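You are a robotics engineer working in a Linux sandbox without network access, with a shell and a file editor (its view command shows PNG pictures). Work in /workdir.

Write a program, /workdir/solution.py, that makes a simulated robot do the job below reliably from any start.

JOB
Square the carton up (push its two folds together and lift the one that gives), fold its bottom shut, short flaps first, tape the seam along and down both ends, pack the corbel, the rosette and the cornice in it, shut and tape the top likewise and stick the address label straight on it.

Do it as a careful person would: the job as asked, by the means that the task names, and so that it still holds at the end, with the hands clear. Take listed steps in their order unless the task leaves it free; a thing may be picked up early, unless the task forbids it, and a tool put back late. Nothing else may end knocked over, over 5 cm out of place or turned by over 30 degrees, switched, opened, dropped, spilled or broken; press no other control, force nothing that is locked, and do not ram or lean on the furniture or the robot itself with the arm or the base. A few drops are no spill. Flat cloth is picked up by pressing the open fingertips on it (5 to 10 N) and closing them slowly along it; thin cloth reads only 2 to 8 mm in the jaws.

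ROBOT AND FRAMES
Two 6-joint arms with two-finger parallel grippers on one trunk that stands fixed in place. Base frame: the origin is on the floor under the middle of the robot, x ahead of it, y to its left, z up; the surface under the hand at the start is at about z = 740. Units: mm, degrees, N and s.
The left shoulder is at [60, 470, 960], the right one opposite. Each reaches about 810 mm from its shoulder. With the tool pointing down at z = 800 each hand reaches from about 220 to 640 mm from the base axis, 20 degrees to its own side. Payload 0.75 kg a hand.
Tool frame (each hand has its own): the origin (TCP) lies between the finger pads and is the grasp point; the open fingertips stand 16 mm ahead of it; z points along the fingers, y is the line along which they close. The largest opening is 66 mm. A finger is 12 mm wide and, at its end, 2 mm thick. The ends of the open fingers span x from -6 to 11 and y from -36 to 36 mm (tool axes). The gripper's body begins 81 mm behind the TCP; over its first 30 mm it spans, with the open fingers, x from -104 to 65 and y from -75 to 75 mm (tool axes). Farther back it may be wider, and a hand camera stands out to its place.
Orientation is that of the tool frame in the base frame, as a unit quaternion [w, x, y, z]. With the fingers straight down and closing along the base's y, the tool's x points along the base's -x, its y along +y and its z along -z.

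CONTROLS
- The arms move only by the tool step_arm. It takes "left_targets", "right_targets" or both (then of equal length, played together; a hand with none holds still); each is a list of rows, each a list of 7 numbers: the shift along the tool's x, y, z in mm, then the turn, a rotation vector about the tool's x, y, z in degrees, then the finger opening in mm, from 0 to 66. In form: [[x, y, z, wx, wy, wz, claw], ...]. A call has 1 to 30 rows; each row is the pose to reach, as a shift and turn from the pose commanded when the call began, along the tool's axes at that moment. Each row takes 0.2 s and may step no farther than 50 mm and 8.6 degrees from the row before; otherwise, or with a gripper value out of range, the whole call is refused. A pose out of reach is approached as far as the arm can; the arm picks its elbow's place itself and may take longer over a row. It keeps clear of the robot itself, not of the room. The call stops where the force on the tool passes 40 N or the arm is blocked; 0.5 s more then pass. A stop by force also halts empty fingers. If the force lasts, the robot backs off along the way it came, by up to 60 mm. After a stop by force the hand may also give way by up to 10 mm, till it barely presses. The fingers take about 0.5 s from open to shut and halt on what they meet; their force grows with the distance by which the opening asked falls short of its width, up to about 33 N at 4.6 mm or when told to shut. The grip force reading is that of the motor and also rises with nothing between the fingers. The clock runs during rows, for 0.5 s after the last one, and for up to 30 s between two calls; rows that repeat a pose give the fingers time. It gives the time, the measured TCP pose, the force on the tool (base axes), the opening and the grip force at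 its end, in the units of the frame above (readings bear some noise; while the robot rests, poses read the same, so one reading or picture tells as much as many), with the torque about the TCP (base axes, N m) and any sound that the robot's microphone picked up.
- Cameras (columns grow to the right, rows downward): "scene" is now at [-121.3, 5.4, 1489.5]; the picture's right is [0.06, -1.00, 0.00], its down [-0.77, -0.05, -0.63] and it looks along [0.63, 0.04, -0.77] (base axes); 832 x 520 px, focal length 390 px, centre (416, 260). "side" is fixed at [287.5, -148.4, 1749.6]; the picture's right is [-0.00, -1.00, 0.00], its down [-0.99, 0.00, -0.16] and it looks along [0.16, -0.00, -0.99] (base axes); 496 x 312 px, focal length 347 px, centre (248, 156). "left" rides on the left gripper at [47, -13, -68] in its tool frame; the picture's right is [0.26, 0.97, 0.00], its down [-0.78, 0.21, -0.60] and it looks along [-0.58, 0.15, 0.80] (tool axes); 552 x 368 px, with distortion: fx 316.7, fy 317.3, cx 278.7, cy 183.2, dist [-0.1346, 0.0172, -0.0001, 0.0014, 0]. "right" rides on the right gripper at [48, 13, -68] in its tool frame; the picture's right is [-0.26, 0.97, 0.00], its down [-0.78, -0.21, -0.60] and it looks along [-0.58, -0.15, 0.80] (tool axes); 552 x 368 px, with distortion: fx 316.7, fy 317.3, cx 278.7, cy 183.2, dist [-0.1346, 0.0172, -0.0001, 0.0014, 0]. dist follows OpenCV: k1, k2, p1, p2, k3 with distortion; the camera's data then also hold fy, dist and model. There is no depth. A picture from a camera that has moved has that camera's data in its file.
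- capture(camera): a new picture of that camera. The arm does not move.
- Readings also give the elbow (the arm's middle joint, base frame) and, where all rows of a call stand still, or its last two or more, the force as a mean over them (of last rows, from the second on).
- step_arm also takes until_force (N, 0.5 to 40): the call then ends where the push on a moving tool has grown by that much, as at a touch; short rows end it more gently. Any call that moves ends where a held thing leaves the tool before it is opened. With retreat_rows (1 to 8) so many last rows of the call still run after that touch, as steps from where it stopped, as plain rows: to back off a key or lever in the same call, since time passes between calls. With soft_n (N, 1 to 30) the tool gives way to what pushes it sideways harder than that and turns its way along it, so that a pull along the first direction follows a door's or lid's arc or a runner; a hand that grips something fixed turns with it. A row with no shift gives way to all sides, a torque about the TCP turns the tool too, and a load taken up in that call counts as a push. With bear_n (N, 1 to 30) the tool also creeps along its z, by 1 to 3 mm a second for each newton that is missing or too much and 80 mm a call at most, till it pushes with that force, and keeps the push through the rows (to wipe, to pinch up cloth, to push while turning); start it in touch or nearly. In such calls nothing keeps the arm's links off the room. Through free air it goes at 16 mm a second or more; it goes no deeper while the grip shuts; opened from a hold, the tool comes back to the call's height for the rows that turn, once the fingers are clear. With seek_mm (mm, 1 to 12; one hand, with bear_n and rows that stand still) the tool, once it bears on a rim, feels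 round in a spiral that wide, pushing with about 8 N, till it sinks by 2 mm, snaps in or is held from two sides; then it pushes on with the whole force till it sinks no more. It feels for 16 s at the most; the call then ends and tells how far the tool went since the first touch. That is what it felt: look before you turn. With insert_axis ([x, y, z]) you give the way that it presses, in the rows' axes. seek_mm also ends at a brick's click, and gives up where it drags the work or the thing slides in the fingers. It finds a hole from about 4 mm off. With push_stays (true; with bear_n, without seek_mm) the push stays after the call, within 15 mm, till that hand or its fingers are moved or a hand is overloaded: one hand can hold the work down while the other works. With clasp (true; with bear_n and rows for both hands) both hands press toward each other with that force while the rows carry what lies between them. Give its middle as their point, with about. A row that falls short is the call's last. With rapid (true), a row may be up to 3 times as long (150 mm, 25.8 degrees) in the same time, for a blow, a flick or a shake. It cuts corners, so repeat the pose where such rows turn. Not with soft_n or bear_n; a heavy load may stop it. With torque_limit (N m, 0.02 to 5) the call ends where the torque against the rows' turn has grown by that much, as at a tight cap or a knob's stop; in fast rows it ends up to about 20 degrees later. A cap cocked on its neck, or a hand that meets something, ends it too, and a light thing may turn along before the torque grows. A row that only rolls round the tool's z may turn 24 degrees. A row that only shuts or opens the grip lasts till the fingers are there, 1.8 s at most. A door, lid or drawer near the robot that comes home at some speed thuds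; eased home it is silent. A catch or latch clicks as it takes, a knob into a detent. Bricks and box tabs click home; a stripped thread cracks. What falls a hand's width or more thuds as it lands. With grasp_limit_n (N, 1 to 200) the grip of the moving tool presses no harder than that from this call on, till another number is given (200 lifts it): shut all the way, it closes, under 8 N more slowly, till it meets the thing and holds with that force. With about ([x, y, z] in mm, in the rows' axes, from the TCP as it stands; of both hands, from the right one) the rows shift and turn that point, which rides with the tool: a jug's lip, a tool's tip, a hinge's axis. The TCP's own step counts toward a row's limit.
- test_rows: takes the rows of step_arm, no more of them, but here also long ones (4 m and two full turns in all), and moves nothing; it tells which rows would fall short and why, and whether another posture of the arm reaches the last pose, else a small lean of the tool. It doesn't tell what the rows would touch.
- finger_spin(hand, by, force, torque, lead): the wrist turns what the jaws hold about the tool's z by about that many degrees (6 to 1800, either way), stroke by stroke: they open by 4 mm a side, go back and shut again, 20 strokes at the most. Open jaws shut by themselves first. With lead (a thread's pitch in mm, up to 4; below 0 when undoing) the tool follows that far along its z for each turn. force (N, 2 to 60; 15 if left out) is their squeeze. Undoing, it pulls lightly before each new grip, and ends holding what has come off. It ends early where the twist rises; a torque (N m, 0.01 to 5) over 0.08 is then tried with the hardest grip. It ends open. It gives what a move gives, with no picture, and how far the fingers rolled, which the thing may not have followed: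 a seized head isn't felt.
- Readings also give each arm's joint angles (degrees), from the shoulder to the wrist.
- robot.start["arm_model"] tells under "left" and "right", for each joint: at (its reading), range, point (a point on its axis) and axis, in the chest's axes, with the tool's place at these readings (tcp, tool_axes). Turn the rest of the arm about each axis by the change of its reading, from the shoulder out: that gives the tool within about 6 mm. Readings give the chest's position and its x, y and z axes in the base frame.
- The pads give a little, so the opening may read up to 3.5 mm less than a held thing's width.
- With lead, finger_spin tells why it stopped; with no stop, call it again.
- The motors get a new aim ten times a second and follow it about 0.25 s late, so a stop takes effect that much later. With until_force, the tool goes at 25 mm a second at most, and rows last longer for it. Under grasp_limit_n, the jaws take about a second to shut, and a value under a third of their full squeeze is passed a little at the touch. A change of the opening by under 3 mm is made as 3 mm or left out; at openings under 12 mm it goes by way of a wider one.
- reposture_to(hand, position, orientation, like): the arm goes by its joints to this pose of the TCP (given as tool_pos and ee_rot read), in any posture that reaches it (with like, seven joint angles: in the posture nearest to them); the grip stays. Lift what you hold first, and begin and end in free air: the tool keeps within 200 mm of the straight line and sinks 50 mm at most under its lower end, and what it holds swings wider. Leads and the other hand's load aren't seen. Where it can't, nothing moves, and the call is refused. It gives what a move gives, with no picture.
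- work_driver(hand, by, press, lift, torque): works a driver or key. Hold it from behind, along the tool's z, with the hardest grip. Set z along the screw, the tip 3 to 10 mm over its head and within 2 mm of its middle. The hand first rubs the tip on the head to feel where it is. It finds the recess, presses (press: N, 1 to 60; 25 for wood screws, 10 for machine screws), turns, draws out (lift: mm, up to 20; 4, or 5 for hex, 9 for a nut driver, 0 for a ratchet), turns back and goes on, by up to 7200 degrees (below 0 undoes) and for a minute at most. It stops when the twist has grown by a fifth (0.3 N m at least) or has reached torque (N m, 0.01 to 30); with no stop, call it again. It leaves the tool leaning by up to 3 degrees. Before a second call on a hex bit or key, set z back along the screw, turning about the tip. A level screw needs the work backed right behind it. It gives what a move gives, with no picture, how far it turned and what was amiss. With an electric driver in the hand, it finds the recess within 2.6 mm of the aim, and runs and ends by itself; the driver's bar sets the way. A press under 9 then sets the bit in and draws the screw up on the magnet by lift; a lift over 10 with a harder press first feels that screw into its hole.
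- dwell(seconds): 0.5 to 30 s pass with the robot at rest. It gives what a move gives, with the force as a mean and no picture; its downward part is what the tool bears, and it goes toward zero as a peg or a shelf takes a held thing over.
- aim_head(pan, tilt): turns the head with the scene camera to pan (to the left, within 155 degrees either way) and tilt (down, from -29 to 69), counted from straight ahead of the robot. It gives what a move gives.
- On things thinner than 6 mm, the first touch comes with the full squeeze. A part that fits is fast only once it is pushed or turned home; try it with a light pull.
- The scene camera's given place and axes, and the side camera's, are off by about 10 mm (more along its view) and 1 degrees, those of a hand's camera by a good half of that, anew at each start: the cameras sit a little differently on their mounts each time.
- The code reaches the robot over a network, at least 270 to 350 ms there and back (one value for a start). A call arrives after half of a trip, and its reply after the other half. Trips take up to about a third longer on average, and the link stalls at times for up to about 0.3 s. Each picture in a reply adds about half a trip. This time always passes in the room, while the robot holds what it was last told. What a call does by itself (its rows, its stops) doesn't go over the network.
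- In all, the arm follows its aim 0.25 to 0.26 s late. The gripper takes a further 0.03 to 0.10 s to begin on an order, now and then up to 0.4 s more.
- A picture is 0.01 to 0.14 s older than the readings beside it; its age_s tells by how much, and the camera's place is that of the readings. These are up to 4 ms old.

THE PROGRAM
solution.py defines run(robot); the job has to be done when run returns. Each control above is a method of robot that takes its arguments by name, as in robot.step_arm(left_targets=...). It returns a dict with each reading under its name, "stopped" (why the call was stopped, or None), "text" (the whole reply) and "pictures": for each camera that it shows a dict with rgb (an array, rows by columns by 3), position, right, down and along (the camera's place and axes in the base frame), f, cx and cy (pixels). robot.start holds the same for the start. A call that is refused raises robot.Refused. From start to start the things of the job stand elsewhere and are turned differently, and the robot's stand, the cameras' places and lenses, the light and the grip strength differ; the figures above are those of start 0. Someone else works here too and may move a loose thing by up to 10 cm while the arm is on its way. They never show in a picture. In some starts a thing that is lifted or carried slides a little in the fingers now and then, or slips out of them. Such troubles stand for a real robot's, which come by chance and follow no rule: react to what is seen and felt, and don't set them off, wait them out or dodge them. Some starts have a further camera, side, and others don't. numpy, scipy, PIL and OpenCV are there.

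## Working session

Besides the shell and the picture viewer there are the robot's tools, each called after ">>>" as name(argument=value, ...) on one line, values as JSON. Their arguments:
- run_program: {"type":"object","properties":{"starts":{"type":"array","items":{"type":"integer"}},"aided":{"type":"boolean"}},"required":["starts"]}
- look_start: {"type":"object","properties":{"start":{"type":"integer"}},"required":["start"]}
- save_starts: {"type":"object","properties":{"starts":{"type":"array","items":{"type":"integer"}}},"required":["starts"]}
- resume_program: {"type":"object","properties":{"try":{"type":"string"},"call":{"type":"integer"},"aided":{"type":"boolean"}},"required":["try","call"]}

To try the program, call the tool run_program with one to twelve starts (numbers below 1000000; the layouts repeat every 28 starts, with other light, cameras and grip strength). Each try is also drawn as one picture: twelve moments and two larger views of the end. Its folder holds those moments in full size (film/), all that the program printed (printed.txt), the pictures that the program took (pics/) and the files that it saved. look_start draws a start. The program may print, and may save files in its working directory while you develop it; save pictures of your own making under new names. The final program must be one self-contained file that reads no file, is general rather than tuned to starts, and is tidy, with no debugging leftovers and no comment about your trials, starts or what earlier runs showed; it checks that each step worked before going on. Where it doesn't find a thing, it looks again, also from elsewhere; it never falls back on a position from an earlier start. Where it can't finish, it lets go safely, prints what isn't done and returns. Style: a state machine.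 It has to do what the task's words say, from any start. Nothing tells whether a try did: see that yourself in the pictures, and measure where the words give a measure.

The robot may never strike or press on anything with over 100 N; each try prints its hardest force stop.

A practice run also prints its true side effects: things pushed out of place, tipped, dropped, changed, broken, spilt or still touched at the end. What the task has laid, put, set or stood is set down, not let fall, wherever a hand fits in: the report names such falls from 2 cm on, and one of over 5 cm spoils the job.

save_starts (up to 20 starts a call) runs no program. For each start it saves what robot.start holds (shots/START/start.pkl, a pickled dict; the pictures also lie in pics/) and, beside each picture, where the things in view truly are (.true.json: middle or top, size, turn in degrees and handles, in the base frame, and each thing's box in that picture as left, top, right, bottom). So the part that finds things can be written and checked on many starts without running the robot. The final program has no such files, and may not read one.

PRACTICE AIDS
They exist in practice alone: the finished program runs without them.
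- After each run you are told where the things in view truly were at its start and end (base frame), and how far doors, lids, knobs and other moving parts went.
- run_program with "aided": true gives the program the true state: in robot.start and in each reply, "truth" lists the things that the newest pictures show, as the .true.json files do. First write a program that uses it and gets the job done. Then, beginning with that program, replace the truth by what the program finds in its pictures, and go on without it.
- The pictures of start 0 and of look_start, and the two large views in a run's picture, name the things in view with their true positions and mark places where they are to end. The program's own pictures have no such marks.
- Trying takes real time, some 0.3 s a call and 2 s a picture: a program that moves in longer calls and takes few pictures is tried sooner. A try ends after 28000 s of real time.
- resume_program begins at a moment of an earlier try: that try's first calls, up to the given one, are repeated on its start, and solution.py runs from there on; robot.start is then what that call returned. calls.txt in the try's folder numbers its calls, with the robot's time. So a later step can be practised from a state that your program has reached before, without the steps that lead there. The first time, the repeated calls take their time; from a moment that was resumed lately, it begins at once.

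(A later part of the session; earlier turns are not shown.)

```bash
cd /workdir; ls; wc -l src/*.py; cat mk.sh; ls runs | tail -15
```

```text
__pycache__
fm.sh
lg.sh
mk.sh
pics
runs
shots
solution.py
src
src_081
src_083
st.sh
start0
tmp
v.sh
    36 src/cam.py
   193 src/dev.py
   253 src/eyes.py
   226 src/fit.py
   407 src/job.py
   397 src/job2.py
   222 src/job3.py
   155 src/kin.py
   290 src/rig.py
    59 src/shapes.py
    84 src/space.py
   108 src/ways.py
  2430 total
#!/bin/bash
# experiment build: library + job + dev harness + stdin
cd /workdir; cat src/kin.py src/cam.py src/space.py src/fit.py src/shapes.py src/rig.py src/eyes.py src/ways.py src/job.py src/job2.py src/job3.py src/dev.py - > solution.py; python3 -m py_compile solution.py
081_start7
081_start8
082_start8
083_start1
083_start10
083_start11
083_start12
083_start13
083_start14
083_start15
083_start22
083_start3
083_start6
083_start8
083_start9
```

```bash
cd /workdir; cat src/job.py
```

```text
REST = {"left": tip((330, 400, 1030), aim(-10, 10)), "right": tip((330, -490, 1030), aim(0, 10))}
HEIGHT = {"carton": TABLE, "gun": TABLE + 29, "cornice": TABLE, "rosette": TABLE, "corbel": TABLE, "label": TABLE + 75}
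SLOT = {"corbel": (0, -130), "rosette": (55, 0), "cornice": (0, 115)}
WIDTH = {"corbel": 42.0, "rosette": 52.0, "cornice": 44.0}
SHIFTS = {"corbel": (0, -14, 14, -26), "rosette": (0, -8, -14), "cornice": (0, -18, 18, -34)}
# For packing each piece: the grasp's shift and lean, the fingertips' place along the carton and under its rim, their tilt.
PACKING = {"corbel": (24, 14, 48, -60, 14), "rosette": (21, 12, -3, -70, 0), "cornice": (37, 26, -3, -63, 0)}
# The height of the standing carton's middle, by whether it is upright.
MIDDLE = {False: TABLE + 124, True: TABLE + 51}
# The stages of shutting an end, as the angles of its flaps.
FOLDS = (UPRIGHT, (90, 0, 0, 0), (0, 90, 0, 0), (90, 90, 0, 0), (90, 90, 48, 0), (90, 90, 48, 48), SHUT)
LYING = pose(np.zeros(3), np.c_[-EY, EZ, -EX])
CAMERA_STAND = pose(vec(30, 0, -85))
GUN_DROOP, GUN_HEEL = 42, vec(13, 0, -29)
GUN_GRASP, GUN_HOLD = pose(vec(-192, 32, 1)), pose(vec(-195, 32, -3), from_rotvec(vec(1, -47, -3)) @ aim(180))


class Grasp:
    """A way to take a piece by its long sides: from which end, how far along it, and how askew, leant and tilted."""

    def __init__(self, hand, end, shift, askew, lean, tilt):
        self.hand, self.end, self.shift, self.askew, self.lean, self.tilt = hand, end, shift, askew, lean, tilt
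        self.height = 6.0 + 32 * abs(cs(tilt)[1]) + 0.04 * lean
        self.cost = abs(askew) / 2.5 + abs(lean - 12) / 7 + abs(tilt) / 1.2 + abs(shift) / 9

    def on(self, place):
        s, n = self.shift * vec(*cs(self.end))
        return Frame(place).tip(s, n, self.height, self.end + self.askew, self.lean, 0, self.tilt)

    def holding(self, foot, heading):
        """The tool's pose with the piece standing level at foot, the fingers leaning toward heading."""
        return Frame(placed(*foot, heading)).tip(self.shift, 0, self.height, 0, self.lean)


def over_deck(arm, T):
    """A pose raised as far as the robot keeps its fingers from its own deck."""
    q = arm.joints(T)
    return T if q is None or T[0, 3] > 190 else raised(T, max(0.0, DECK + 8 - tip_of(forward(arm.hand, q)[0])[2]))


class Job:
    """The state machine: each state does a step, checks it and names the next state."""

    def __init__(self, robot):
        self.rig = Rig(robot)
        self.eyes = Eyes(self.rig)
        self.ways = Ways(self.rig, self.eyes)
        self.left, self.right = self.rig.left, self.rig.right
        self.state, self.failed, self.visits, self.failures = "survey", None, Counter(), Counter()
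        self.upright, self.gun_shelved, self.packed, self.doubts = False, True, [], []
        self.carried = self.grasp = self.gun_home = self.gun_hold = self.label_grasp = None

    def step(self):
        """Runs one state. One that fails leads to recovery, and one that keeps failing to giving up."""
        state = self.state
        self.visits[state] += 1
        try:
            if self.visits[state] > 15:
                raise Trouble("there is no headway")
            self.state = getattr(self, state)()
        except Exception as trouble:
            self.report(trouble)
            self.failures[state] += 1
            self.failed = self.failed if state in ("recover", "give_up") else state
            self.state = "done" if state == "give_up" else "recover" if self.failures[state] < 4 else "give_up"

    def report(self, trouble):
        print(f"{self.state.replace('_', ' ')}: {trouble}")

    # Looking

    def rest(self, *hands):
        for hand in hands or SIDE:
            if gap(self.rig.arms[hand].want, REST[hand])[0] > 30:
                self.ways.transit(hand, REST[hand], grip=66, within=8)

    def view_from(self, hand, point, back=190.0, height=950.0):
        """Holds a hand's camera where it overlooks a point."""
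        heading = bearing(hand, point)
        radius = np.clip(np.hypot(*(point - shoulder(hand))[:2]) - back, 230, 470)
        self.ways.transit(hand, tip((*(shoulder(hand)[:2] + radius * vec(*cs(heading))), height), aim(heading, 14)), grip=66, within=8)

    def vantages(self):
        """Takes one picture of the table after another, from ever other places."""
        self.rest()
        for pan, tilt in ((-8, 53), (-25, 48), (10, 48)):
            self.rig.robot.aim_head(pan=pan, tilt=tilt)
            yield self.eyes.glance("scene")
        self.rig.robot.aim_head(pan=-8, tilt=53)
        for hand, point in (("right", (560, -450)), ("right", (480, -150)), ("left", (520, 0)), ("left", (300, 0))):
            self.view_from(hand, vec(*point, TABLE), 260, 1000)
            yield self.eyes.glance(hand)
            self.rest()

    def find(self, *names):
        missing = list(names)
        for name in names:
            self.eyes.forget(name)
        for _ in self.vantages():
            missing = [name for name in missing if not (self.eyes.search(name, HEIGHT[name])
                                                        or name in ITEMS and self.eyes.search(name, DECK))]
            if not missing:
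                return
        raise Trouble("cannot find the " + ", the ".join(missing))

    def survey(self):
        for hand in SIDE:
            if not self.eyes.calibrate(hand, Camera(self.rig.robot.start["pictures"][hand])):
                self.rest(hand)
                self.eyes.calibrate(hand, self.rig.look(hand))
        self.find(*SOUGHT)
        for hand in SIDE:
            self.view_from(hand, self.eyes.places["carton"][:3, 3])
            if "carton" not in self.eyes.look(hand, *SOUGHT):
                raise Trouble("the carton is not where it was seen")
            self.rest(hand)
        self.eyes.look("scene", *SOUGHT)
        self.gun_home = Frame(self.eyes.places["gun"]).T
        self.ways.edge = Chart(self.eyes.view, TABLE, [ROBOT_DECK]).near_edge()
        self.ways.back = max([self.ways.edge + 465] + [self.eyes.places[name][0, 3] + 70 for name in ITEMS])
        return "clear_table"

    # Handling the pieces

    def choose_grasp(self, name, place, hands, shifts, leans, usable):
        grasps = [Grasp(*g) for g in itertools.product(hands, range(0, 360, 90 if name == "rosette" else 180), shifts,
                                                       (0, -7, 7, -14, 14), leans, (0, -6, 6))]
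        table, *others = self.ways.obstacles(None, name)
        near, close = [[s for s in others if clearance(place[None, None, :3, 3], [s]) < d] for d in (280, 80)]
        strained = None
        for grasp in sorted(grasps, key=lambda g: g.cost):
            hand, T = grasp.hand, grasp.on(place)
            arm, poses = self.rig.arms[hand], [T, T @ CAMERA_STAND, T @ pose(-40 * EZ)]
            if clearance(apply(T, OPEN_FINGERS)[None], close) > 5 and all(at_ease(arm, P, 3.5) for P in poses[:2]) \
                    and self.ways.room(hand, [T], 66, [table], False) > 12 and self.ways.room(hand, poses, 66, near).min() > 5 \
                    and usable(grasp):
                if all(at_ease(arm, P) for P in poses[:2]):
                    return grasp
                strained = strained or grasp
        return strained

    def sight(self, hand, name, stand):
        """Brings a hand to the pose that stand gives for a thing's place, and makes sure of that place from there."""
        for _ in range(3):
            self.ways.transit(hand, stand(self.eyes.places[name]), grip=66, within=4)
            if not self.eyes.look(hand, name):
                break
            if gap(self.rig.arms[hand].at, stand(self.eyes.places[name]))[0] < 25:
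                return True
        self.find(name)
        return False

    def take(self, name, grasp):
        """Picks a piece up; False if it turns out to be elsewhere."""
        rig, hand, arm = self.rig, grasp.hand, self.rig.arms[grasp.hand]
        if not self.sight(hand, name, lambda place: grasp.on(place) @ CAMERA_STAND):
            return False
        rig.go(**{hand: grasp.on(self.eyes.places[name]) @ pose(vec(5, 0, -48))}, speed=100, within=3)
        self.eyes.look(hand, name)
        T = over_deck(arm, grasp.on(self.eyes.places[name]))
        rig.go(**{hand: T @ pose(-30 * EZ)}, speed=80, within=1)
        stop = rig.move(**{hand: T}, speed=60, hold=1, may_stop=True) or (inv(arm.at) @ T)[2, 3] > 7
        if not stop:
            rig.settle(hand, within=3, rounds=2)
        if stop or not WIDTH[name] - 6 < rig.fingers(hand, 0) < WIDTH[name] + 8:
            rig.fingers(hand, 66)
            rig.move(**{hand: arm.want @ pose(-60 * EZ)}, speed=80)
            self.eyes.forget(name)
            raise Trouble(f"the grip missed the {name}")
        hold = inv(grasp.holding(np.zeros(3), grasp.end))
        arm.cargo, arm.load = apply(hold, np.vstack([s.corners for s in ITEMS[name].solids])), 1.0
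        self.carried, self.grasp = name, grasp
        self.eyes.forget(name)
        rig.go(**{hand: lifted(arm, arm.want, 45)}, speed=100, within=9)
        return True

    def put(self, hand, T):
        """Sets what a hand holds down at T, coming from above."""
        arm = self.rig.arms[hand]
        self.rig.go(**{hand: raised(T, 14)}, speed=90)
        self.rig.move(**{hand: over_deck(arm, T)}, speed=40, hold=1, may_stop=True)
        self.unload(arm)
        self.rig.fingers(hand, 66)

    def unload(self, arm):
        self.carried, arm.cargo, arm.load = None, np.zeros((0, 3)), 0.0

    def parking(self, name, grasp):
        """The heading at which a hand can stand a piece in its slot on the deck; None if there is none."""
        hand = grasp.hand
        solids = [s for other, T in self.eyes.places.items() if other in ITEMS and other != name and T[2, 3] > DECK - 20
                  for s in [block((-55, 55), (-26, 26), (0, 40)).moved(T)]]
        for askew in (0, 18, -18, 34, -34, 50, -50):
            T = grasp.holding(vec(*SLOT[name], DECK), askew - 90 * SIDE[hand])
            if at_ease(self.rig.arms[hand], T) and self.ways.room(hand, [T, T @ CAMERA_STAND], 66, solids).min() > 10:
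                return askew - 90 * SIDE[hand]
        return None

    def park(self, name, grasp):
        hand, foot = grasp.hand, vec(*SLOT[name], DECK)
        self.eyes.relax(hand)
        heading = self.parking(name, grasp) or -120 * SIDE[hand]
        T = grasp.holding(foot, heading)
        self.ways.transit(hand, lifted(self.rig.arms[hand], T, 55), within=9)
        if self.rig.arms[hand].opening < WIDTH[name] - 8:
            raise Trouble(f"the {name} slipped out")
        self.put(hand, T)
        self.eyes.expect(name, placed(*foot, heading - grasp.end), lying(5, 4))
        self.rig.go(**{hand: [T @ pose(-50 * EZ), T @ CAMERA_STAND]}, speed=120, within=9)
        if not self.eyes.look(hand, name):
            self.find(name)

    def parking_grasp(self, name, place):
        return self.choose_grasp(name, place, SIDE, SHIFTS[name], (2, 8, 14, 20, 26, 32, 38, 42, 46, 50),
                                 lambda grasp: self.parking(name, grasp))

    def pusher(self, name, place, direction, length):
        """A hand, and its pose beside a piece, from which the fingertips can push it that far in a direction."""
        way, solids = vec(*cs(direction), 0), self.ways.obstacles(None)
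        for aside, lean, askew, hand in itertools.product((0, -13, 13), (26, 36, 44, 50), (0, 45, -45, 90, -90), SIDE):
            line = place[:3, 3] + aside * np.cross(EZ, way) + 12 * EZ - 100 * way
            start = placed(*(line + (nearest(ITEMS[name].at(place), line, way[None])[0] - 13) * way), direction)
            arm, T = self.rig.arms[hand], Frame(start).tip(0, 0, 2, askew, lean, 0, -askew / 4.5)
            poses = [T, raised(T, 55), shifted(T, (length + 13) * way)]
            if all(at_ease(arm, P, 3) for P in poses) and self.ways.room(hand, poses[:2], 0, solids).min() > 0:
                return hand, inv(place) @ T
        return None

    def shove(self, name):
        """Pushes a piece that no grasp fits along the table to where one does."""
        rig, place, solids = self.rig, self.eyes.places[name], self.ways.obstacles(None, name)
        corners, choices = np.vstack([s.corners for s in ITEMS[name].at(place)]) + 4 * EZ, []
        for direction, length in itertools.product(range(70, 291, 20), (30, 60)):
            way = length * vec(*cs(direction), 0)
            room = clearance(np.array([corners + way * u for u in (0.5, 1)]), solids[1:]).min()
            pusher = room > 0 and corners[:, 0].mean() + way[0] > self.ways.edge + 45 and self.pusher(name, place, direction, length)
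            if pusher:
                grasp = self.parking_grasp(name, shifted(place, way))
                choices.append((0.3 * min(room, 15) - (grasp.cost if grasp else 30 + 0.1 * way[0]), way, *pusher))
        if not choices:
            raise Trouble(f"the {name} is out of reach")
        _, way, hand, stand = max(choices, key=lambda choice: choice[0])
        if not self.sight(hand, name, lambda place: raised(place @ stand, 55)):
            return
        place = self.eyes.places[name]
        rig.go(**{hand: raised(place @ stand, 50)}, grips={hand: 0}, hold=2)
        rig.go(**{hand: place @ stand}, speed=60)
        end = shifted(place @ stand, way + 13 * unit(way))
        rig.move(**{hand: end}, speed=50, hold=1)
        rig.go(**{hand: [shifted(end, -12 * unit(way)), lifted(rig.arms[hand], end, 70)]}, speed=80, within=9)
        self.eyes.expect(name, shifted(place, 0.85 * way), lying(14, 18))
        self.rest()
        if not self.eyes.look("scene", name):
            self.find(name)

    def fetch(self, name, grasp):
        """Brings a piece to its slot on the deck or, without a grasp for it, nearer to where there is one."""
        if grasp is None:
            self.rest()
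            self.shove(name)
        else:
            self.rest(self.rig.other(grasp.hand).hand)
            if self.take(name, grasp):
                self.park(name, grasp)

    def clear_table(self):
        """Stands the pieces on the robot's deck, out of the carton's way."""
        waiting = [name for name in ITEMS if self.eyes.places[name][2, 3] < DECK - 20]
        if not waiting:
            return "lay_out"
        grasps = {name: self.parking_grasp(name, self.eyes.places[name]) for name in waiting}
        name = min(waiting, key=lambda name: grasps[name].cost if grasps[name] else 99)
        self.fetch(name, grasps[name])
        return "clear_table"

    # Squaring the carton up

    def lane(self):
        """How far to the left the carton has to be for the right hand to fit between it and the tape gun."""
        return np.clip(max(s.corners[:, 1].max() for s in GUN.at(self.eyes.places["gun"])) + 318, -125, -85)

    def lay_out(self):
        """Slides the flat carton, under the fingertips of both hands, to where there is room round it."""
        rig, eyes = self.rig, self.eyes
        self.rest()
        if "carton" not in eyes.look("scene", "carton", "gun", "label"):
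            self.find("carton")
        feeder, y = FEEDER.moved(eyes.places["label"]).corners, self.lane()
        x_right = min(440, feeder[:, 0].min() - 142) if feeder[:, 1].max() > y - 195 else 440
        x_left, start = max(x_right, 432), eyes.places["carton"]
        goal = placed(max((x_left + x_right) / 2, self.ways.edge + 90), y, TABLE, math.degrees((x_right - x_left) / 360))
        if gap(start, goal)[0] < 18 and gap(start, goal)[1] < 6:
            return "square_up"
        middle = placed(min(start[0, 3], goal[0, 3]), y, TABLE, heading_of(goal))
        places = [start] + dense([start, middle, goal], 12, 2)
        spots = {"left": vec(0, 140, 9), "right": vec(0, -110, 10.5)}
        paths = {hand: [easiest(rig.arms[hand], apply(T, spots[hand])) for T in places] for hand in SIDE}
        for hand in SIDE:
            self.ways.transit(hand, paths[hand][0] @ pose(-20 * EZ), grip=30)
        rig.drag(paths, 8)
        rig.move(raised(self.left.want, 60), raised(self.right.want, 60))
        eyes.expect("carton", goal, lying(15, 5))
        return "lay_out"

    def square_up(self):
        """Pushes the two folds together, lifts the right one till it gives, and carries it up over its wall."""
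        rig, left, right = self.rig, self.left, self.right
        stands = {"left": lambda place, n, z: Frame(place).tip(0, 183 + n, z, -90, 38, -90),
                  "right": lambda place, n, z: Frame(place).tip(0, -183.5 - n, 3 + z, 90, 40)}
        places = {}
        for hand, stand in stands.items():
            if not self.sight(hand, "carton", lambda place: stand(place, 35, 60)):
                return "lay_out"
            places[hand] = self.eyes.places["carton"]
        rig.go(*[stands[hand](places[hand], 10, 14) for hand in SIDE], grips={"left": 0, "right": 50}, speed=80)
        for hand in SIDE:
            rig.touch(hand, stands[hand](places[hand], 10, 3), (0, 0, -2), 15)
        across = Frame(places["left"]).vector(0, 1, 0)
        left.push, right.push = -4 * across - 3 * EZ, 4 * across
        rig.move(shifted(left.want, -4 * across), shifted(right.want, 16 * across + 0.5 * EZ), speed=25, hold=2)
        anchor, fold, held = left.want, tip_of(right.at), right.want[:3, :3]
        span = np.linalg.norm(fold - tip_of(left.at))
        for angle, force in ((0, 6), (4, 6), (8, 6), (12, 7), (12, 10), (12, 13), (13, 16), (14, 19), (15, 22)):
            c, s = cs(angle)
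            right.push = force * (c * across - s * EZ)
            left.push = -right.push - 3 * EZ
            rig.move(anchor, tip(fold + 2 * across + span * ((1 - c) * across + s * EZ) - 2 * EZ, held), speed=40, hold=2,
                     may_stop=True)
            if np.linalg.norm(tip_of(right.at) - tip_of(left.at)) < span - 9:
                break
        else:
            raise Trouble("the fold does not give")
        hinge = fold + 150 * across - 4 * EZ
        for angle in (45, 60, 75, 87):
            c, s = cs(angle)
            right.push = 5 * unit((210 + 150 * c) * across - 150 * s * EZ)
            left.push = -right.push * (1, 1, 0) - 2 * EZ
            rig.move(anchor, tip(hinge + 150 * (s * EZ - c * across), held), speed=40)
        right.push, left.push = 3 * across - 12 * EZ, np.zeros(3)
        rig.move(anchor, right.want, hold=2)
        place = Frame(places["left"]).T
        place[:2, 3] = (tip_of(left.at) - 108 * across)[:2]
        rig.move(left=[shifted(anchor, 25 * across + 25 * EZ), shifted(anchor, 50 * across + 110 * EZ)], speed=70)
        self.eyes.expect("carton", raised(place, 76.5) @ LYING, lying(4, 2), carton(UPRIGHT, UPRIGHT, 1))
        if not self.eyes.look("scene", "carton"):
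            raise Trouble("the carton has not opened")
        return "wedge"

    def wedge(self):
        """Folds the first short bottom flap part way in, so that the carton cannot fall flat again."""
        rig, place = self.rig, self.eyes.places["carton"]

        def finger(angle, off):
            d, z = swing(angle, 55, off)
            return tip(apply(place, (d - 106.5, 10, 44 + z)), aim(angle / 7 - 25, 72))
        fold = [finger(angle, 3) for angle in range(0, 91, 15)]
        self.ways.transit("left", raised(finger(0, 45), 50), grip=0)
        rig.go(finger(0, 25))
        self.eyes.glance("left")
        rig.move(fold, speed=60, hold=1)
        rig.move(fold[-2:1:-1] + [finger(20, 30), raised(finger(0, 45), 60)], speed=90)
        self.right.push = np.zeros(3)
        away = Frame(place).vector(1, 0, 0)
        rig.move(right=[shifted(self.right.want, 40 * away + 20 * EZ), shifted(self.right.want, 90 * away + 90 * EZ)], speed=60)
        self.eyes.expect("carton", shifted(place, 8 * away), lying(6, 3), carton((40, 0, 0, 0), UPRIGHT, 7))
        self.rest("left")
        if not self.eyes.look("scene", "carton"):
            raise Trouble("the carton has not stayed open")
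        return "stand_up"

    def stand(self):
        """The place where the carton stands upside down to have its short flaps creased."""
        x = max(378, self.ways.edge + 62)
        return placed(x, -85 - 1.8 * (x - 378), MIDDLE[False], -65)

    def bench(self):
        """The place to shut and tape the carton."""
        x = max(378, self.ways.edge + 65)
        return placed(x, -125, MIDDLE[self.upright], -41 - 0.26 * (x - 378))

    def stand_up(self):
        """Pinches the wall that lies on top at its bottom flap and stands the carton on its other end."""
        rig, right = self.rig, self.right

        def pinch(place, back=0.0):
            lean = 90 - min(18.0, 0.25 * back)
            return tip(apply(place, (9, 75.5 + 0.12 * max(back - 80, 0), 36 + back)), aim(heading_of(place) + 90, lean, -90))
        self.ways.transit("right", pinch(self.eyes.places["carton"], 120), grip=66, within=4)
        self.eyes.align("right", "carton")
        place, goal = self.eyes.places["carton"], self.stand()
        rig.go(right=pinch(place, 105), speed=80)
        rig.go(right=[pinch(place, back) for back in (75, 50, 25, 0)], speed=80, grips={"right": 50})
        rig.fingers("right", 0)
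        start, end = tip_of(right.want), apply(goal, (9, 75.5, 36))
        h0, h1 = heading_of(place) + 90, heading_of(goal) + 90
        path = [tip(start + (end - start) * u + (70 * math.sin(math.pi * u) ** 0.6 + 15 * u) * EZ,
                    aim(h0 + (h1 - h0) * u, 90 * np.clip(1.125 - u / 0.8, 0, 1), -90)) for u in np.linspace(0, 0.999, 21)[1:]]
        right.load = 0.9
        rig.go(right=path, speed=100)
        rig.touch("right", tip(end + 3 * EZ, aim(h1, 0, -90)), (0, 0, -1.5))
        right.load = 0.0
        self.eyes.expect("carton", goal, lying(6, 3))
        if not self.eyes.look("scene", "carton"):
            raise Trouble("the carton does not stand")
        return "crease_first"
```

```bash
cd /workdir; cat src/job2.py
```

```text
    # Folding an end shut

    def rim(self):
        """Coordinates on the carton, from the level of its upper hinges."""
        return Frame(self.eyes.places["carton"], 48)

    def box(self, upper):
        """The shape of the standing carton with its upper flaps at these angles."""
        return carton(upper, SHUT if self.upright else UPRIGHT)

    def see_carton(self, upper=None, doubt=(3, 2)):
        """Makes sure that the carton stands about where it was left, and with its flaps as they are meant to be."""
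        eyes = self.eyes
        if upper:
            eyes.shapes["carton"] = self.box(upper)
        eyes.loosen("carton", lying(*doubt, 0.1))
        if not eyes.look("scene", "carton"):
            raise Trouble("the carton is not as it should be")

    def pinch_wall(self, side=-1):
        """Takes a long wall and its upright flap between the right fingers, unless they hold it already."""
        def pinch(z):
            return self.rim().tip(5, 76.5 * side, z, 90 + 90 * side)
        if self.right.grip:
            self.ways.transit("right", pinch(115), grip=66, within=4)
            self.eyes.align("right", "carton")
            self.rig.go(right=pinch(85), speed=80, within=4)
            self.rig.go(right=pinch(-10), speed=80, grips={"right": 50}, within=3)
            self.rig.fingers("right", 0)

    def astray(self, goal):
        """Whether the carton stands too far from a place to be worked on there."""
        place = self.eyes.places["carton"]
        return gap(place, goal)[0] > 22 or abs(wrap(heading_of(place) - heading_of(goal), 180)) > 9

    def hold_at(self, goal, side=-1):
        """Has the right hand hold the carton by a wall, standing at goal."""
        self.pinch_wall(side)
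        if self.astray(goal):
            self.swing_carton(goal, 0)
            self.see_carton()

    def swing_carton(self, goal, by):
        """Lifts the carton a little by the wall that the right hand pinches, turns it and sets it down at goal."""
        rig, start = self.rig, Frame(self.eyes.places["carton"]).T
        hold, by = inv(start) @ self.right.want, by + wrap(heading_of(goal) - heading_of(start), 180)
        path = [placed(*(start[:3, 3] + u * (goal - start)[:3, 3] * (1, 1, 0)), heading_of(start) + u * by) @ hold
                for u in np.linspace(0, 1, math.ceil(abs(by) / 7) + 2)]
        self.right.push = np.zeros(3)
        rig.go(right=[raised(T, 13) for T in path], speed=120, within=3)
        rig.touch("right", raised(path[-1], 2), (0, 0, -1.5))
        self.eyes.expect("carton", goal, lying(5, 3))

    def crease(self, n, squaring):
        """Folds the near short flap in with the left hand and nips it against its wall, so that it stays shut."""
        rig, left, right = self.rig, self.left, self.right

        def straddle(inward, z):
            return self.rim().tip(inward - 105, n, z, 0, 15, 90)

        def folding(angle, radius, off):
            inward, z = swing(angle, radius, off)
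            return straddle(inward - 34, z - 13)
        self.ways.transit("left", folding(0, 70, 45), grip=66, within=4)
        rig.go(folding(0, 50, 28))
        for angles in ((15, 30, 45), (60, 75, 90)):
            c, s = cs(angles[-1])
            left.push, right.push = 2.5 * self.rim().vector(c, 0, -s), self.rim().vector(-squaring, 0, 0)
            rig.move([folding(angle, 46, 3) for angle in angles], right.want, speed=60)
        left.push, right.push = -2 * EZ, np.zeros(3)
        rig.move(straddle(9, -35), right.want, speed=50)
        rig.fingers("left", 16)
        return [straddle(9, -35), straddle(9, 15), straddle(-50, 60), straddle(-75, 70)]

    def let_go(self, hand, way, opening=66):
        self.rig.arms[hand].push = np.zeros(3)
        self.rig.fingers(hand, opening)
        self.rig.move(**{hand: way}, speed=100)

    def crease_first(self):
        self.hold_at(self.stand(), 1)
        self.let_go("left", self.crease(-25, 2))
        self.swing_carton(self.stand(), -180)
        self.see_carton((0, 90, 0, 0))
        return "crease_second"

    def crease_second(self):
        self.let_go("left", self.crease(15, 1))
        self.swing_carton(self.bench(), 0)
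        self.see_carton((90, 90, 0, 0))
        return "fold_long"

    def fold_far_flap(self, s=-60.0):
        """Folds the farther long flap down with the left hand, and holds it."""
        rig, left = self.rig, self.left

        def folding(angle, radius, off):
            inward, z = swing(angle, radius, off)
            return self.rim().tip(s, 75 - inward, z, 0, 32, 0, -15)
        self.ways.transit("left", folding(0, 95, 55), grip=0, within=4)
        self.eyes.align("left", "carton")
        rig.go(folding(0, 60, 30))
        force = 5.0
        for angles in ((0, 15), (30,), (45,), (60,), (75, 90)):
            left.push = -force * self.rim().vector(0, *cs(angles[-1]))
            rig.move([folding(angle, 59 - angle / 15, 5) for angle in angles], speed=60)
            force = np.clip(force + 0.15 * self.rim().vector(0, 1, 0) @ (tip_of(left.at) - tip_of(left.want)), 4, 9)
        left.push = -10 * EZ
        rig.move(left.want, hold=2)

    def fold_near_flap(self, rim):
        """Folds the nearer long flap down with the right hand; the left one then takes both flaps over."""
        rig, left, right = self.rig, self.left, self.right

        def folding(angle, radius, off):
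            inward, z = swing(angle, radius, off)
            return rim.tip(60, inward - 50, z, -90, 0, -90)
        rig.move(right=folding(0, 52, 12), speed=80)
        for angles in ((15, 30), (45, 60), (75, 90)):
            c, s = cs(angles[-1])
            right.push = 2.8 * rim.vector(0, c, -s)
            rig.move(right=[folding(angle, 50, 3) for angle in angles], speed=60)
        right.push = -8 * EZ
        rig.move(right=right.want, hold=2)
        left.push = np.zeros(3)
        rig.move(self.rim().tip(-60, 15, 18, 0, 32), speed=60)
        rig.go(self.rim().tip(-60, 0, 15, 0, 32), grips={"left": 56})
        rig.press("left", self.rim().tip(-60, 0, 5, 0, 32), 10)
        right.push = np.zeros(3)
        rig.go(right=lifted(right, shifted(right.want, rim.vector(30, 0, 0)), 60), within=9)
        self.rest("right")
        self.see_carton(SHUT, (5, 3))

    def fold_long_flaps(self, s):
        """Folds both long flaps; the right hand, which pinches the nearer wall, holds the carton for the first."""
        self.fold_far_flap(s)
        rim = self.rim()
        rim.T = shifted(rim.T, rim.vector(0, apply(inv(rim.T), tip_of(self.right.at))[1] + 76.5, 0))
        self.let_go("right", rim.tip(50, -76, 50, -90, 0, -90), 50)
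        self.fold_near_flap(rim)
        return "tape"

    def fold_long(self):
        self.hold_at(self.bench())
        return self.fold_long_flaps(-60)

    def refold(self):
        """Presses down again the long flaps that have sprung up."""
        if self.astray(self.bench()):
            self.slide_carton(self.bench())
            self.rig.go(*[lifted(arm, arm.want, 110) for arm in (self.left, self.right)], within=9)
            self.rest("right")
        self.fold_far_flap()
        self.ways.transit("right", self.rim().tip(60, -62, 100, -90, 0, -90), grip=50, within=4)
        self.fold_near_flap(self.rim())
        return "tape"

    # Taping

    def gun_arc(self, home):
        """The tool's poses as it tips the lying gun up about its roller: first pivoting in the fingers, then with them.

        Where the arm is at its limits, the gun is taken askew or drawn nearer meanwhile.
        """
        def poses(askew, draw):
            place = home @ placed(*GUN_GRASP[:3, 3], askew) @ pose(-GUN_GRASP[:3, 3])
            for angle in (0, 8, 16, 25, 34, GUN_DROOP, 52, 61, 70):
                held = min(angle, GUN_DROOP)
                x, y, z = [(GUN_HEEL + turn(EY, a) @ (GUN_GRASP[:3, 3] - GUN_HEEL))[k] for k, a in enumerate((held, held, angle))]
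                yield place @ pose(vec(x, y, z) + vec(-draw, 0, 0.15) * (angle - held), turn(EY, angle - held) @ aim(180))
        for askew, draw in sorted(itertools.product(range(-18, 19, 2), (0, 1, 2, 3)), key=lambda way: abs(way[0]) + 3 * way[1]):
            path = list(poses(askew, draw))
            if self.right.follow(path + [raised(path[-1], 40)], self.right.joints(raised(path[0], 110)))[0] > 4:
                return path
        raise Trouble("the tape gun is out of reach")

    def take_gun(self):
        """Picks the gun up by its handle, so that it hangs from the fingers at the angle for taping."""
        rig, right, eyes = self.rig, self.right, self.eyes
        if not any(self.sight("right", "gun", lambda place: raised(self.gun_arc(Frame(place).T)[0], 110)) for _ in range(3)):
            raise Trouble("the tape gun does not stay put")
        if self.gun_shelved and gap(self.gun_home, eyes.places["gun"])[0] > 25:
            self.gun_home = Frame(eyes.places["gun"]).T
        path = self.gun_arc(Frame(eyes.places["gun"]).T)
        rig.go(right=raised(path[0], 35), speed=100, grips={"right": 56})
        rig.go(right=path[0], speed=80, within=3)
        if not 17 < rig.fingers("right", 0, grasp_limit_n=16) < 30:
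            raise Trouble("the grip missed the tape gun")
        eyes.forget("gun")
        self.gun_shelved, right.load = False, 1.5
        rig.move(right=path[1:6], speed=80, hold=1)
        rig.fingers("right", 0, grasp_limit_n=200)
        self.carried, self.gun_hold = "gun", GUN_HOLD
        right.load, right.cargo = 3.0, apply(inv(GUN_HOLD), np.vstack([s.corners for s in GUN.solids]))
        rig.move(right=path[6:] + [raised(path[-1], 40)], speed=100)

    def hold_gun(self, place):
        self.gun_hold = inv(place) @ self.right.at
        self.right.point = inv(self.gun_hold)[:3, 3]

    def see_gun(self, doubt, sure, *sources):
        """Whether the gun shows in the right hand; it is then known better how it sits there.

        The roller's place is taken as known along the direction sure.
        """
        eyes, right = self.eyes, self.right
        place, sure = right.at @ inv(self.gun_hold), np.r_[sure, 0, 0, 0]
        spread = lever(place[:3, 3] - right.at[:3, 3]) @ along(right.at[:3, :3]) @ np.diag(doubt * vec(1, 0.7, 1, 1.2, 1.4, 1.2))
        P = spread @ spread.T
        eyes.expect("gun", place, P - np.outer(P @ sure, P @ sure) / (sure @ P @ sure + 2))
        seen = [name for source in sources for name in eyes.look(source, "carton", "gun")]
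        self.hold_gun(eyes.places.pop("gun"))
        return "gun" in seen

    def tape(self):
        """Rolls the tape up the far end, along the seam and down the near end, and tears it off."""
        rig, left, right, lag = self.rig, self.left, self.right, np.zeros(3)

        def gun(s, z, pitch):
            """The roller at a point over the seam; the gun is canted so that pressing keeps it against the hand."""
            c, k = cs(pitch)
            axes = np.c_[(k, 0, -c), (c, 0, k), (0, -1, 0)] @ turn(EY, np.interp(pitch, (-30, 20, 60), (0, 2, 4)))
            return self.rim().T @ pose(vec(s, 0, 3 + z) - lag, axes) @ self.gun_hold

        def roller():
            return apply(inv(self.rim().T) @ right.at, right.point) - 3 * EZ

        def roll(push, *stations, **options):
            right.push = self.rim().vector(*push)
            rig.move(right=[gun(*station) for station in stations], **options)

        def correct(shift):
            self.hold_gun(shifted(right.at @ inv(self.gun_hold), self.rim().vector(*shift)))

        def feel(push, station):
            """Bears on a face, which tells by how much the gun gives in the fingers."""
            roll(push, station, speed=40, hold=2)
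            way = vec(1, 0, -0.5) if push[0] < 0 else unit(push)
            correct(way * np.clip((vec(station[0], 0, station[1]) - roller()) @ push / (way @ push), -20, 20))
            lag[1] = np.clip(lag[1] + 0.5 * roller()[1], -15, 15)

        def steer(sure, trust):
            """Looks where the roller is on the face that it touches; trust is what counts of that along s, n and z."""
            before = roller()
            self.see_gun(2.5, self.rim().vector(*sure), "scene")
            correct((before - roller()) * (1 - vec(*trust)))

        def lay(push, start, *stations):
            """Rolls along a face, and once more and harder if that is not heard to pay tape out."""
            for more in (1.0, 1.35):
                rig.sounds = []
                feel(more * vec(*push), start)
                roll(more * vec(*push), start, *stations, speed=40)
                if right.opening < 15:
                    raise Trouble("the tape gun slipped out")
                if "rip" in rig.sounds:
                    return True
            return False

        def to_edge(push, stations, beyond):
            """Rolls on till the face ends."""
            for station in stations:
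                roll(push, station, speed=40, hold=1)
                if beyond(*roller()):
                    return station
            raise Trouble("the roller does not come over the edge")
        self.take_gun()
        self.ways.transit("right", gun(150, 22, -28), within=3)
        if not self.see_gun(4, np.zeros(3), "scene", "left"):
            raise Trouble("the tape gun is not in the hand")
        rig.go(right=gun(140, -27, -30))
        feel((-3.5, 0, 0), (121, -30, -30))
        steer(EX, (0, 1, 0.6))
        lay((-5.5, 0, 0), (121, -30, -30), (121, -6, -30))
        height = to_edge((-5.5, 0, 0), [(121, z, -32) for z in range(7, 48, 7)], lambda s, n, z: s < 106)[1]
        roll((0, 0, 0), (92, height, -28), speed=180)
        roll((0, 0, 0), (92, 20, 0), speed=100)
        feel((0, 0, -3.5), (90, 11, 0))
        steer(EZ, (0.8, 1, 0))
        if not lay((0, 0, -5.5), (88, 11, 0), (35, 11, -6)):
            raise Trouble("the tape does not stick")
        left.push = np.zeros(3)
        rig.move(self.rim().tip(-60, 0, 28, 0, 32), speed=60)
        rig.go([self.rim().tip(-60, 50, 30, 0, 32), self.rim().tip(-55, 52, 30, -50, 55)], grips={"left": 0})
        rig.press("left", self.rim().tip(-55, 52, 13, -50, 55), 13)
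        for start, end in itertools.pairwise([(35, 11, -6), (-5, 11, 6), (-48, 11, 12), (-88, 11, 18)]):
            lay((0, 0, -5.5), start, end)
            steer(EZ, (0.7, 0.7, 0))
        to_edge((0, 0, -5.5), [(s, 11, 20) for s in range(-100, -160, -8)], lambda s, n, z: s < -111 or z < 2)
        lag[:] = 0
        roll((0, 0, 0), (-132, 4, 25), (-138, 0, 55), (-138, -18, 62), speed=70)
        rig.settle("right", within=4, rounds=2)
        steer(EX, (0, 1, 0.4))
        roll((0, 0, 0), (-131, -18, 62), speed=70)
        feel((3.5, 0, 0), (-121, -18, 62))
        lay((5.5, 0, 0), (-121, -18, 62), (-121, -54, 62))
        if roller()[2] > -45:
            roll((5.5, 0, 0), (-121, -64, 62), speed=40, hold=1)
        roll((0, 0, 0), (-135, -55, 55), (-170, 10, 20), (-140, 90, 0), speed=60)
        left.push, right.point = np.zeros(3), np.zeros(3)
        rig.move([raised(left.want, 15), shifted(left.want, self.rim().vector(-30, 90, 70))], speed=100)
        self.rest("left")
        self.put_gun_back()
        return "check_tape"

    def put_gun_back(self):
        rig, right = self.rig, self.right
        self.eyes.relax("right")
        path = self.gun_arc(self.gun_home)[::-1]
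        self.ways.transit("right", raised(path[0], 40), within=4)
        rig.move(right=path[:4], speed=100)
        right.load = 1.5
        rig.move(right=path[4:], speed=60, hold=1, grasp_limit_n=16)
        self.unload(right)
        rig.fingers("right", 56, grasp_limit_n=200)
        rig.go(right=raised(right.want, 110), grips={"right": 66}, within=9)
        self.eyes.expect("gun", self.gun_home, lying(8, 6))
        if not self.eyes.look("right", "gun"):
            self.find("gun")
        self.gun_shelved = gap(self.gun_home, self.eyes.places["gun"])[0] < 25

    def tape_tint(self, spots):
        """For each spot (s, z) of the seam's line: how much more orange than the card beside it the last picture shows it."""
        view, rim = self.eyes.view, self.rim()
        points = np.array([[rim.point(s, n, z) for n in (-10, -5, 0, 5, 10, -52, -46, -40, 40, 46, 52)] for s, z in spots])
        tints = view.camera.sample(points, view.log) @ np.float32([1, 0, -1])
        tints[view.camera.sample(points, view.free) < 0.5] = np.nan
        return tints[:, :5].mean(1) - np.fmin(tints[:, 5:8].mean(1), tints[:, 8:].mean(1))

    def check_tape(self):
        """Looks at the seam and at both ends."""
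        self.ways.transit("right", lifted(self.right, self.rim().tip(215, 0, 0, 180), 45), within=9)
        self.eyes.align("right", "carton")
        far = self.tape_tint([(108, z) for z in range(-14, -46, -4)])
        self.rest()
        self.see_carton(SHUT, (8, 4))
        seam = self.tape_tint([(s, 4) for s in range(-94, 96, 4)])
        near = self.tape_tint([(-108, z) for z in range(-14, -46, -4)])
        if any((tints.reshape(-1, 4).mean(1) < least).any() for tints, least in ((seam, 0.2), (near, 0.08), (far, 0.08))):
            if self.failures["check_tape"] < 2:
                raise Trouble("the tape does not run all the way")
            self.doubts.append(f"the tape on the {'top' if self.upright else 'bottom'} does not look complete")
        self.failures["check_tape"] = 0
        return "take_label" if self.upright else "turn_over"

    # Turning the carton over

    @staticmethod
    def clasp(middle, heading, lean, roll=0.0, half=108.0):
        """The poses of both hands with their fingertips on the carton's ends."""
        ends, half = Frame(placed(*middle, heading)), half + 5 * cs(lean)[0]
        return ends.tip(-half, 0, 0, 0, lean, roll), ends.tip(half, 0, 0, 180, lean, -roll)

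    def carry(self, force, *stations, **options):
        """Takes both hands through clasping poses while they press toward each other."""
        way = vec(*cs(stations[-1][1]), 0)
        self.left.push, self.right.push = force * way, -force * way
        self.rig.move(*zip(*[self.clasp(*station) for station in stations]), **options)

    def stands(self):
        return self.rim().point(0, 0, -51), self.rim().heading

    def slide_carton(self, place):
        """Clasps the carton by its ends and slides it to a place."""
        for hand, T in zip(SIDE, self.clasp(*self.stands(), 35, 0, 175)):
            self.ways.transit(hand, lifted(self.rig.arms[hand], T, 90), grip=66, within=4)
            self.eyes.align(hand, "carton")
        (start, heading), goal, turned = self.stands(), place[:3, 3] - 3 * EZ, heading_of(place)
        self.rig.go(*zip(self.clasp(start + 60 * EZ, heading, 35, 0, 140), self.clasp(start, heading, 35, 0, 125)))
        self.carry(5, (start, heading, 35), speed=30)
        for part in np.split(np.linspace(0, 1, 13)[1:], 3):
            self.carry(5, *[(start + (goal - start) * u, heading + (turned - heading) * u, 35) for u in part], speed=60)
        self.carry(0, (goal, turned, 35, 0, 125))
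        self.eyes.expect("carton", place, lying(14, 4))
        self.see_carton()

    def turn_over(self):
        """Brings the carton square to the robot and turns it over between the hands."""
        rig, clasp, carry, spot = self.rig, self.clasp, self.carry, (max(395, self.ways.edge + 85), self.lane())
        self.slide_carton(placed(*spot, MIDDLE[False], -90))
        start, heading = self.stands()
        rig.go(*zip(*[clasp(start + 30 * EZ, heading, lean, roll, 140) for lean, roll in
                      ((50, 0), (70, 0), (70, -45), (70, -90), (70, -135), (70, -180))]))
        rig.go(*clasp(start, heading, 70, -180, 123))
        carry(8, (start, heading, 70, -180), speed=30)
        top, low = vec(*spot, 925), vec(*spot, TABLE + 53)
        carry(8, (start + 30 * EZ, heading, 70, -180), (top, -90, 90, -180), speed=80)
        carry(8, *[(top, -90, 90, roll) for roll in range(-170, 1, 10)], speed=130)
        carry(8, (top, -90, 70), (low + 15 * EZ, -90, 70), speed=80)
        carry(8, (low, -90, 70), speed=30)
        carry(0, (low + 5 * EZ, -90, 70, 0, 126), speed=60)
        rig.go(*clasp(low + 150 * EZ, -90, 60, 0, 160), within=9)
        self.eyes.expect("carton", placed(*spot, MIDDLE[True], -90), lying(10, 4), carton(UPRIGHT, SHUT))
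        self.see_carton()
        self.upright = True
        return "to_bench"
```

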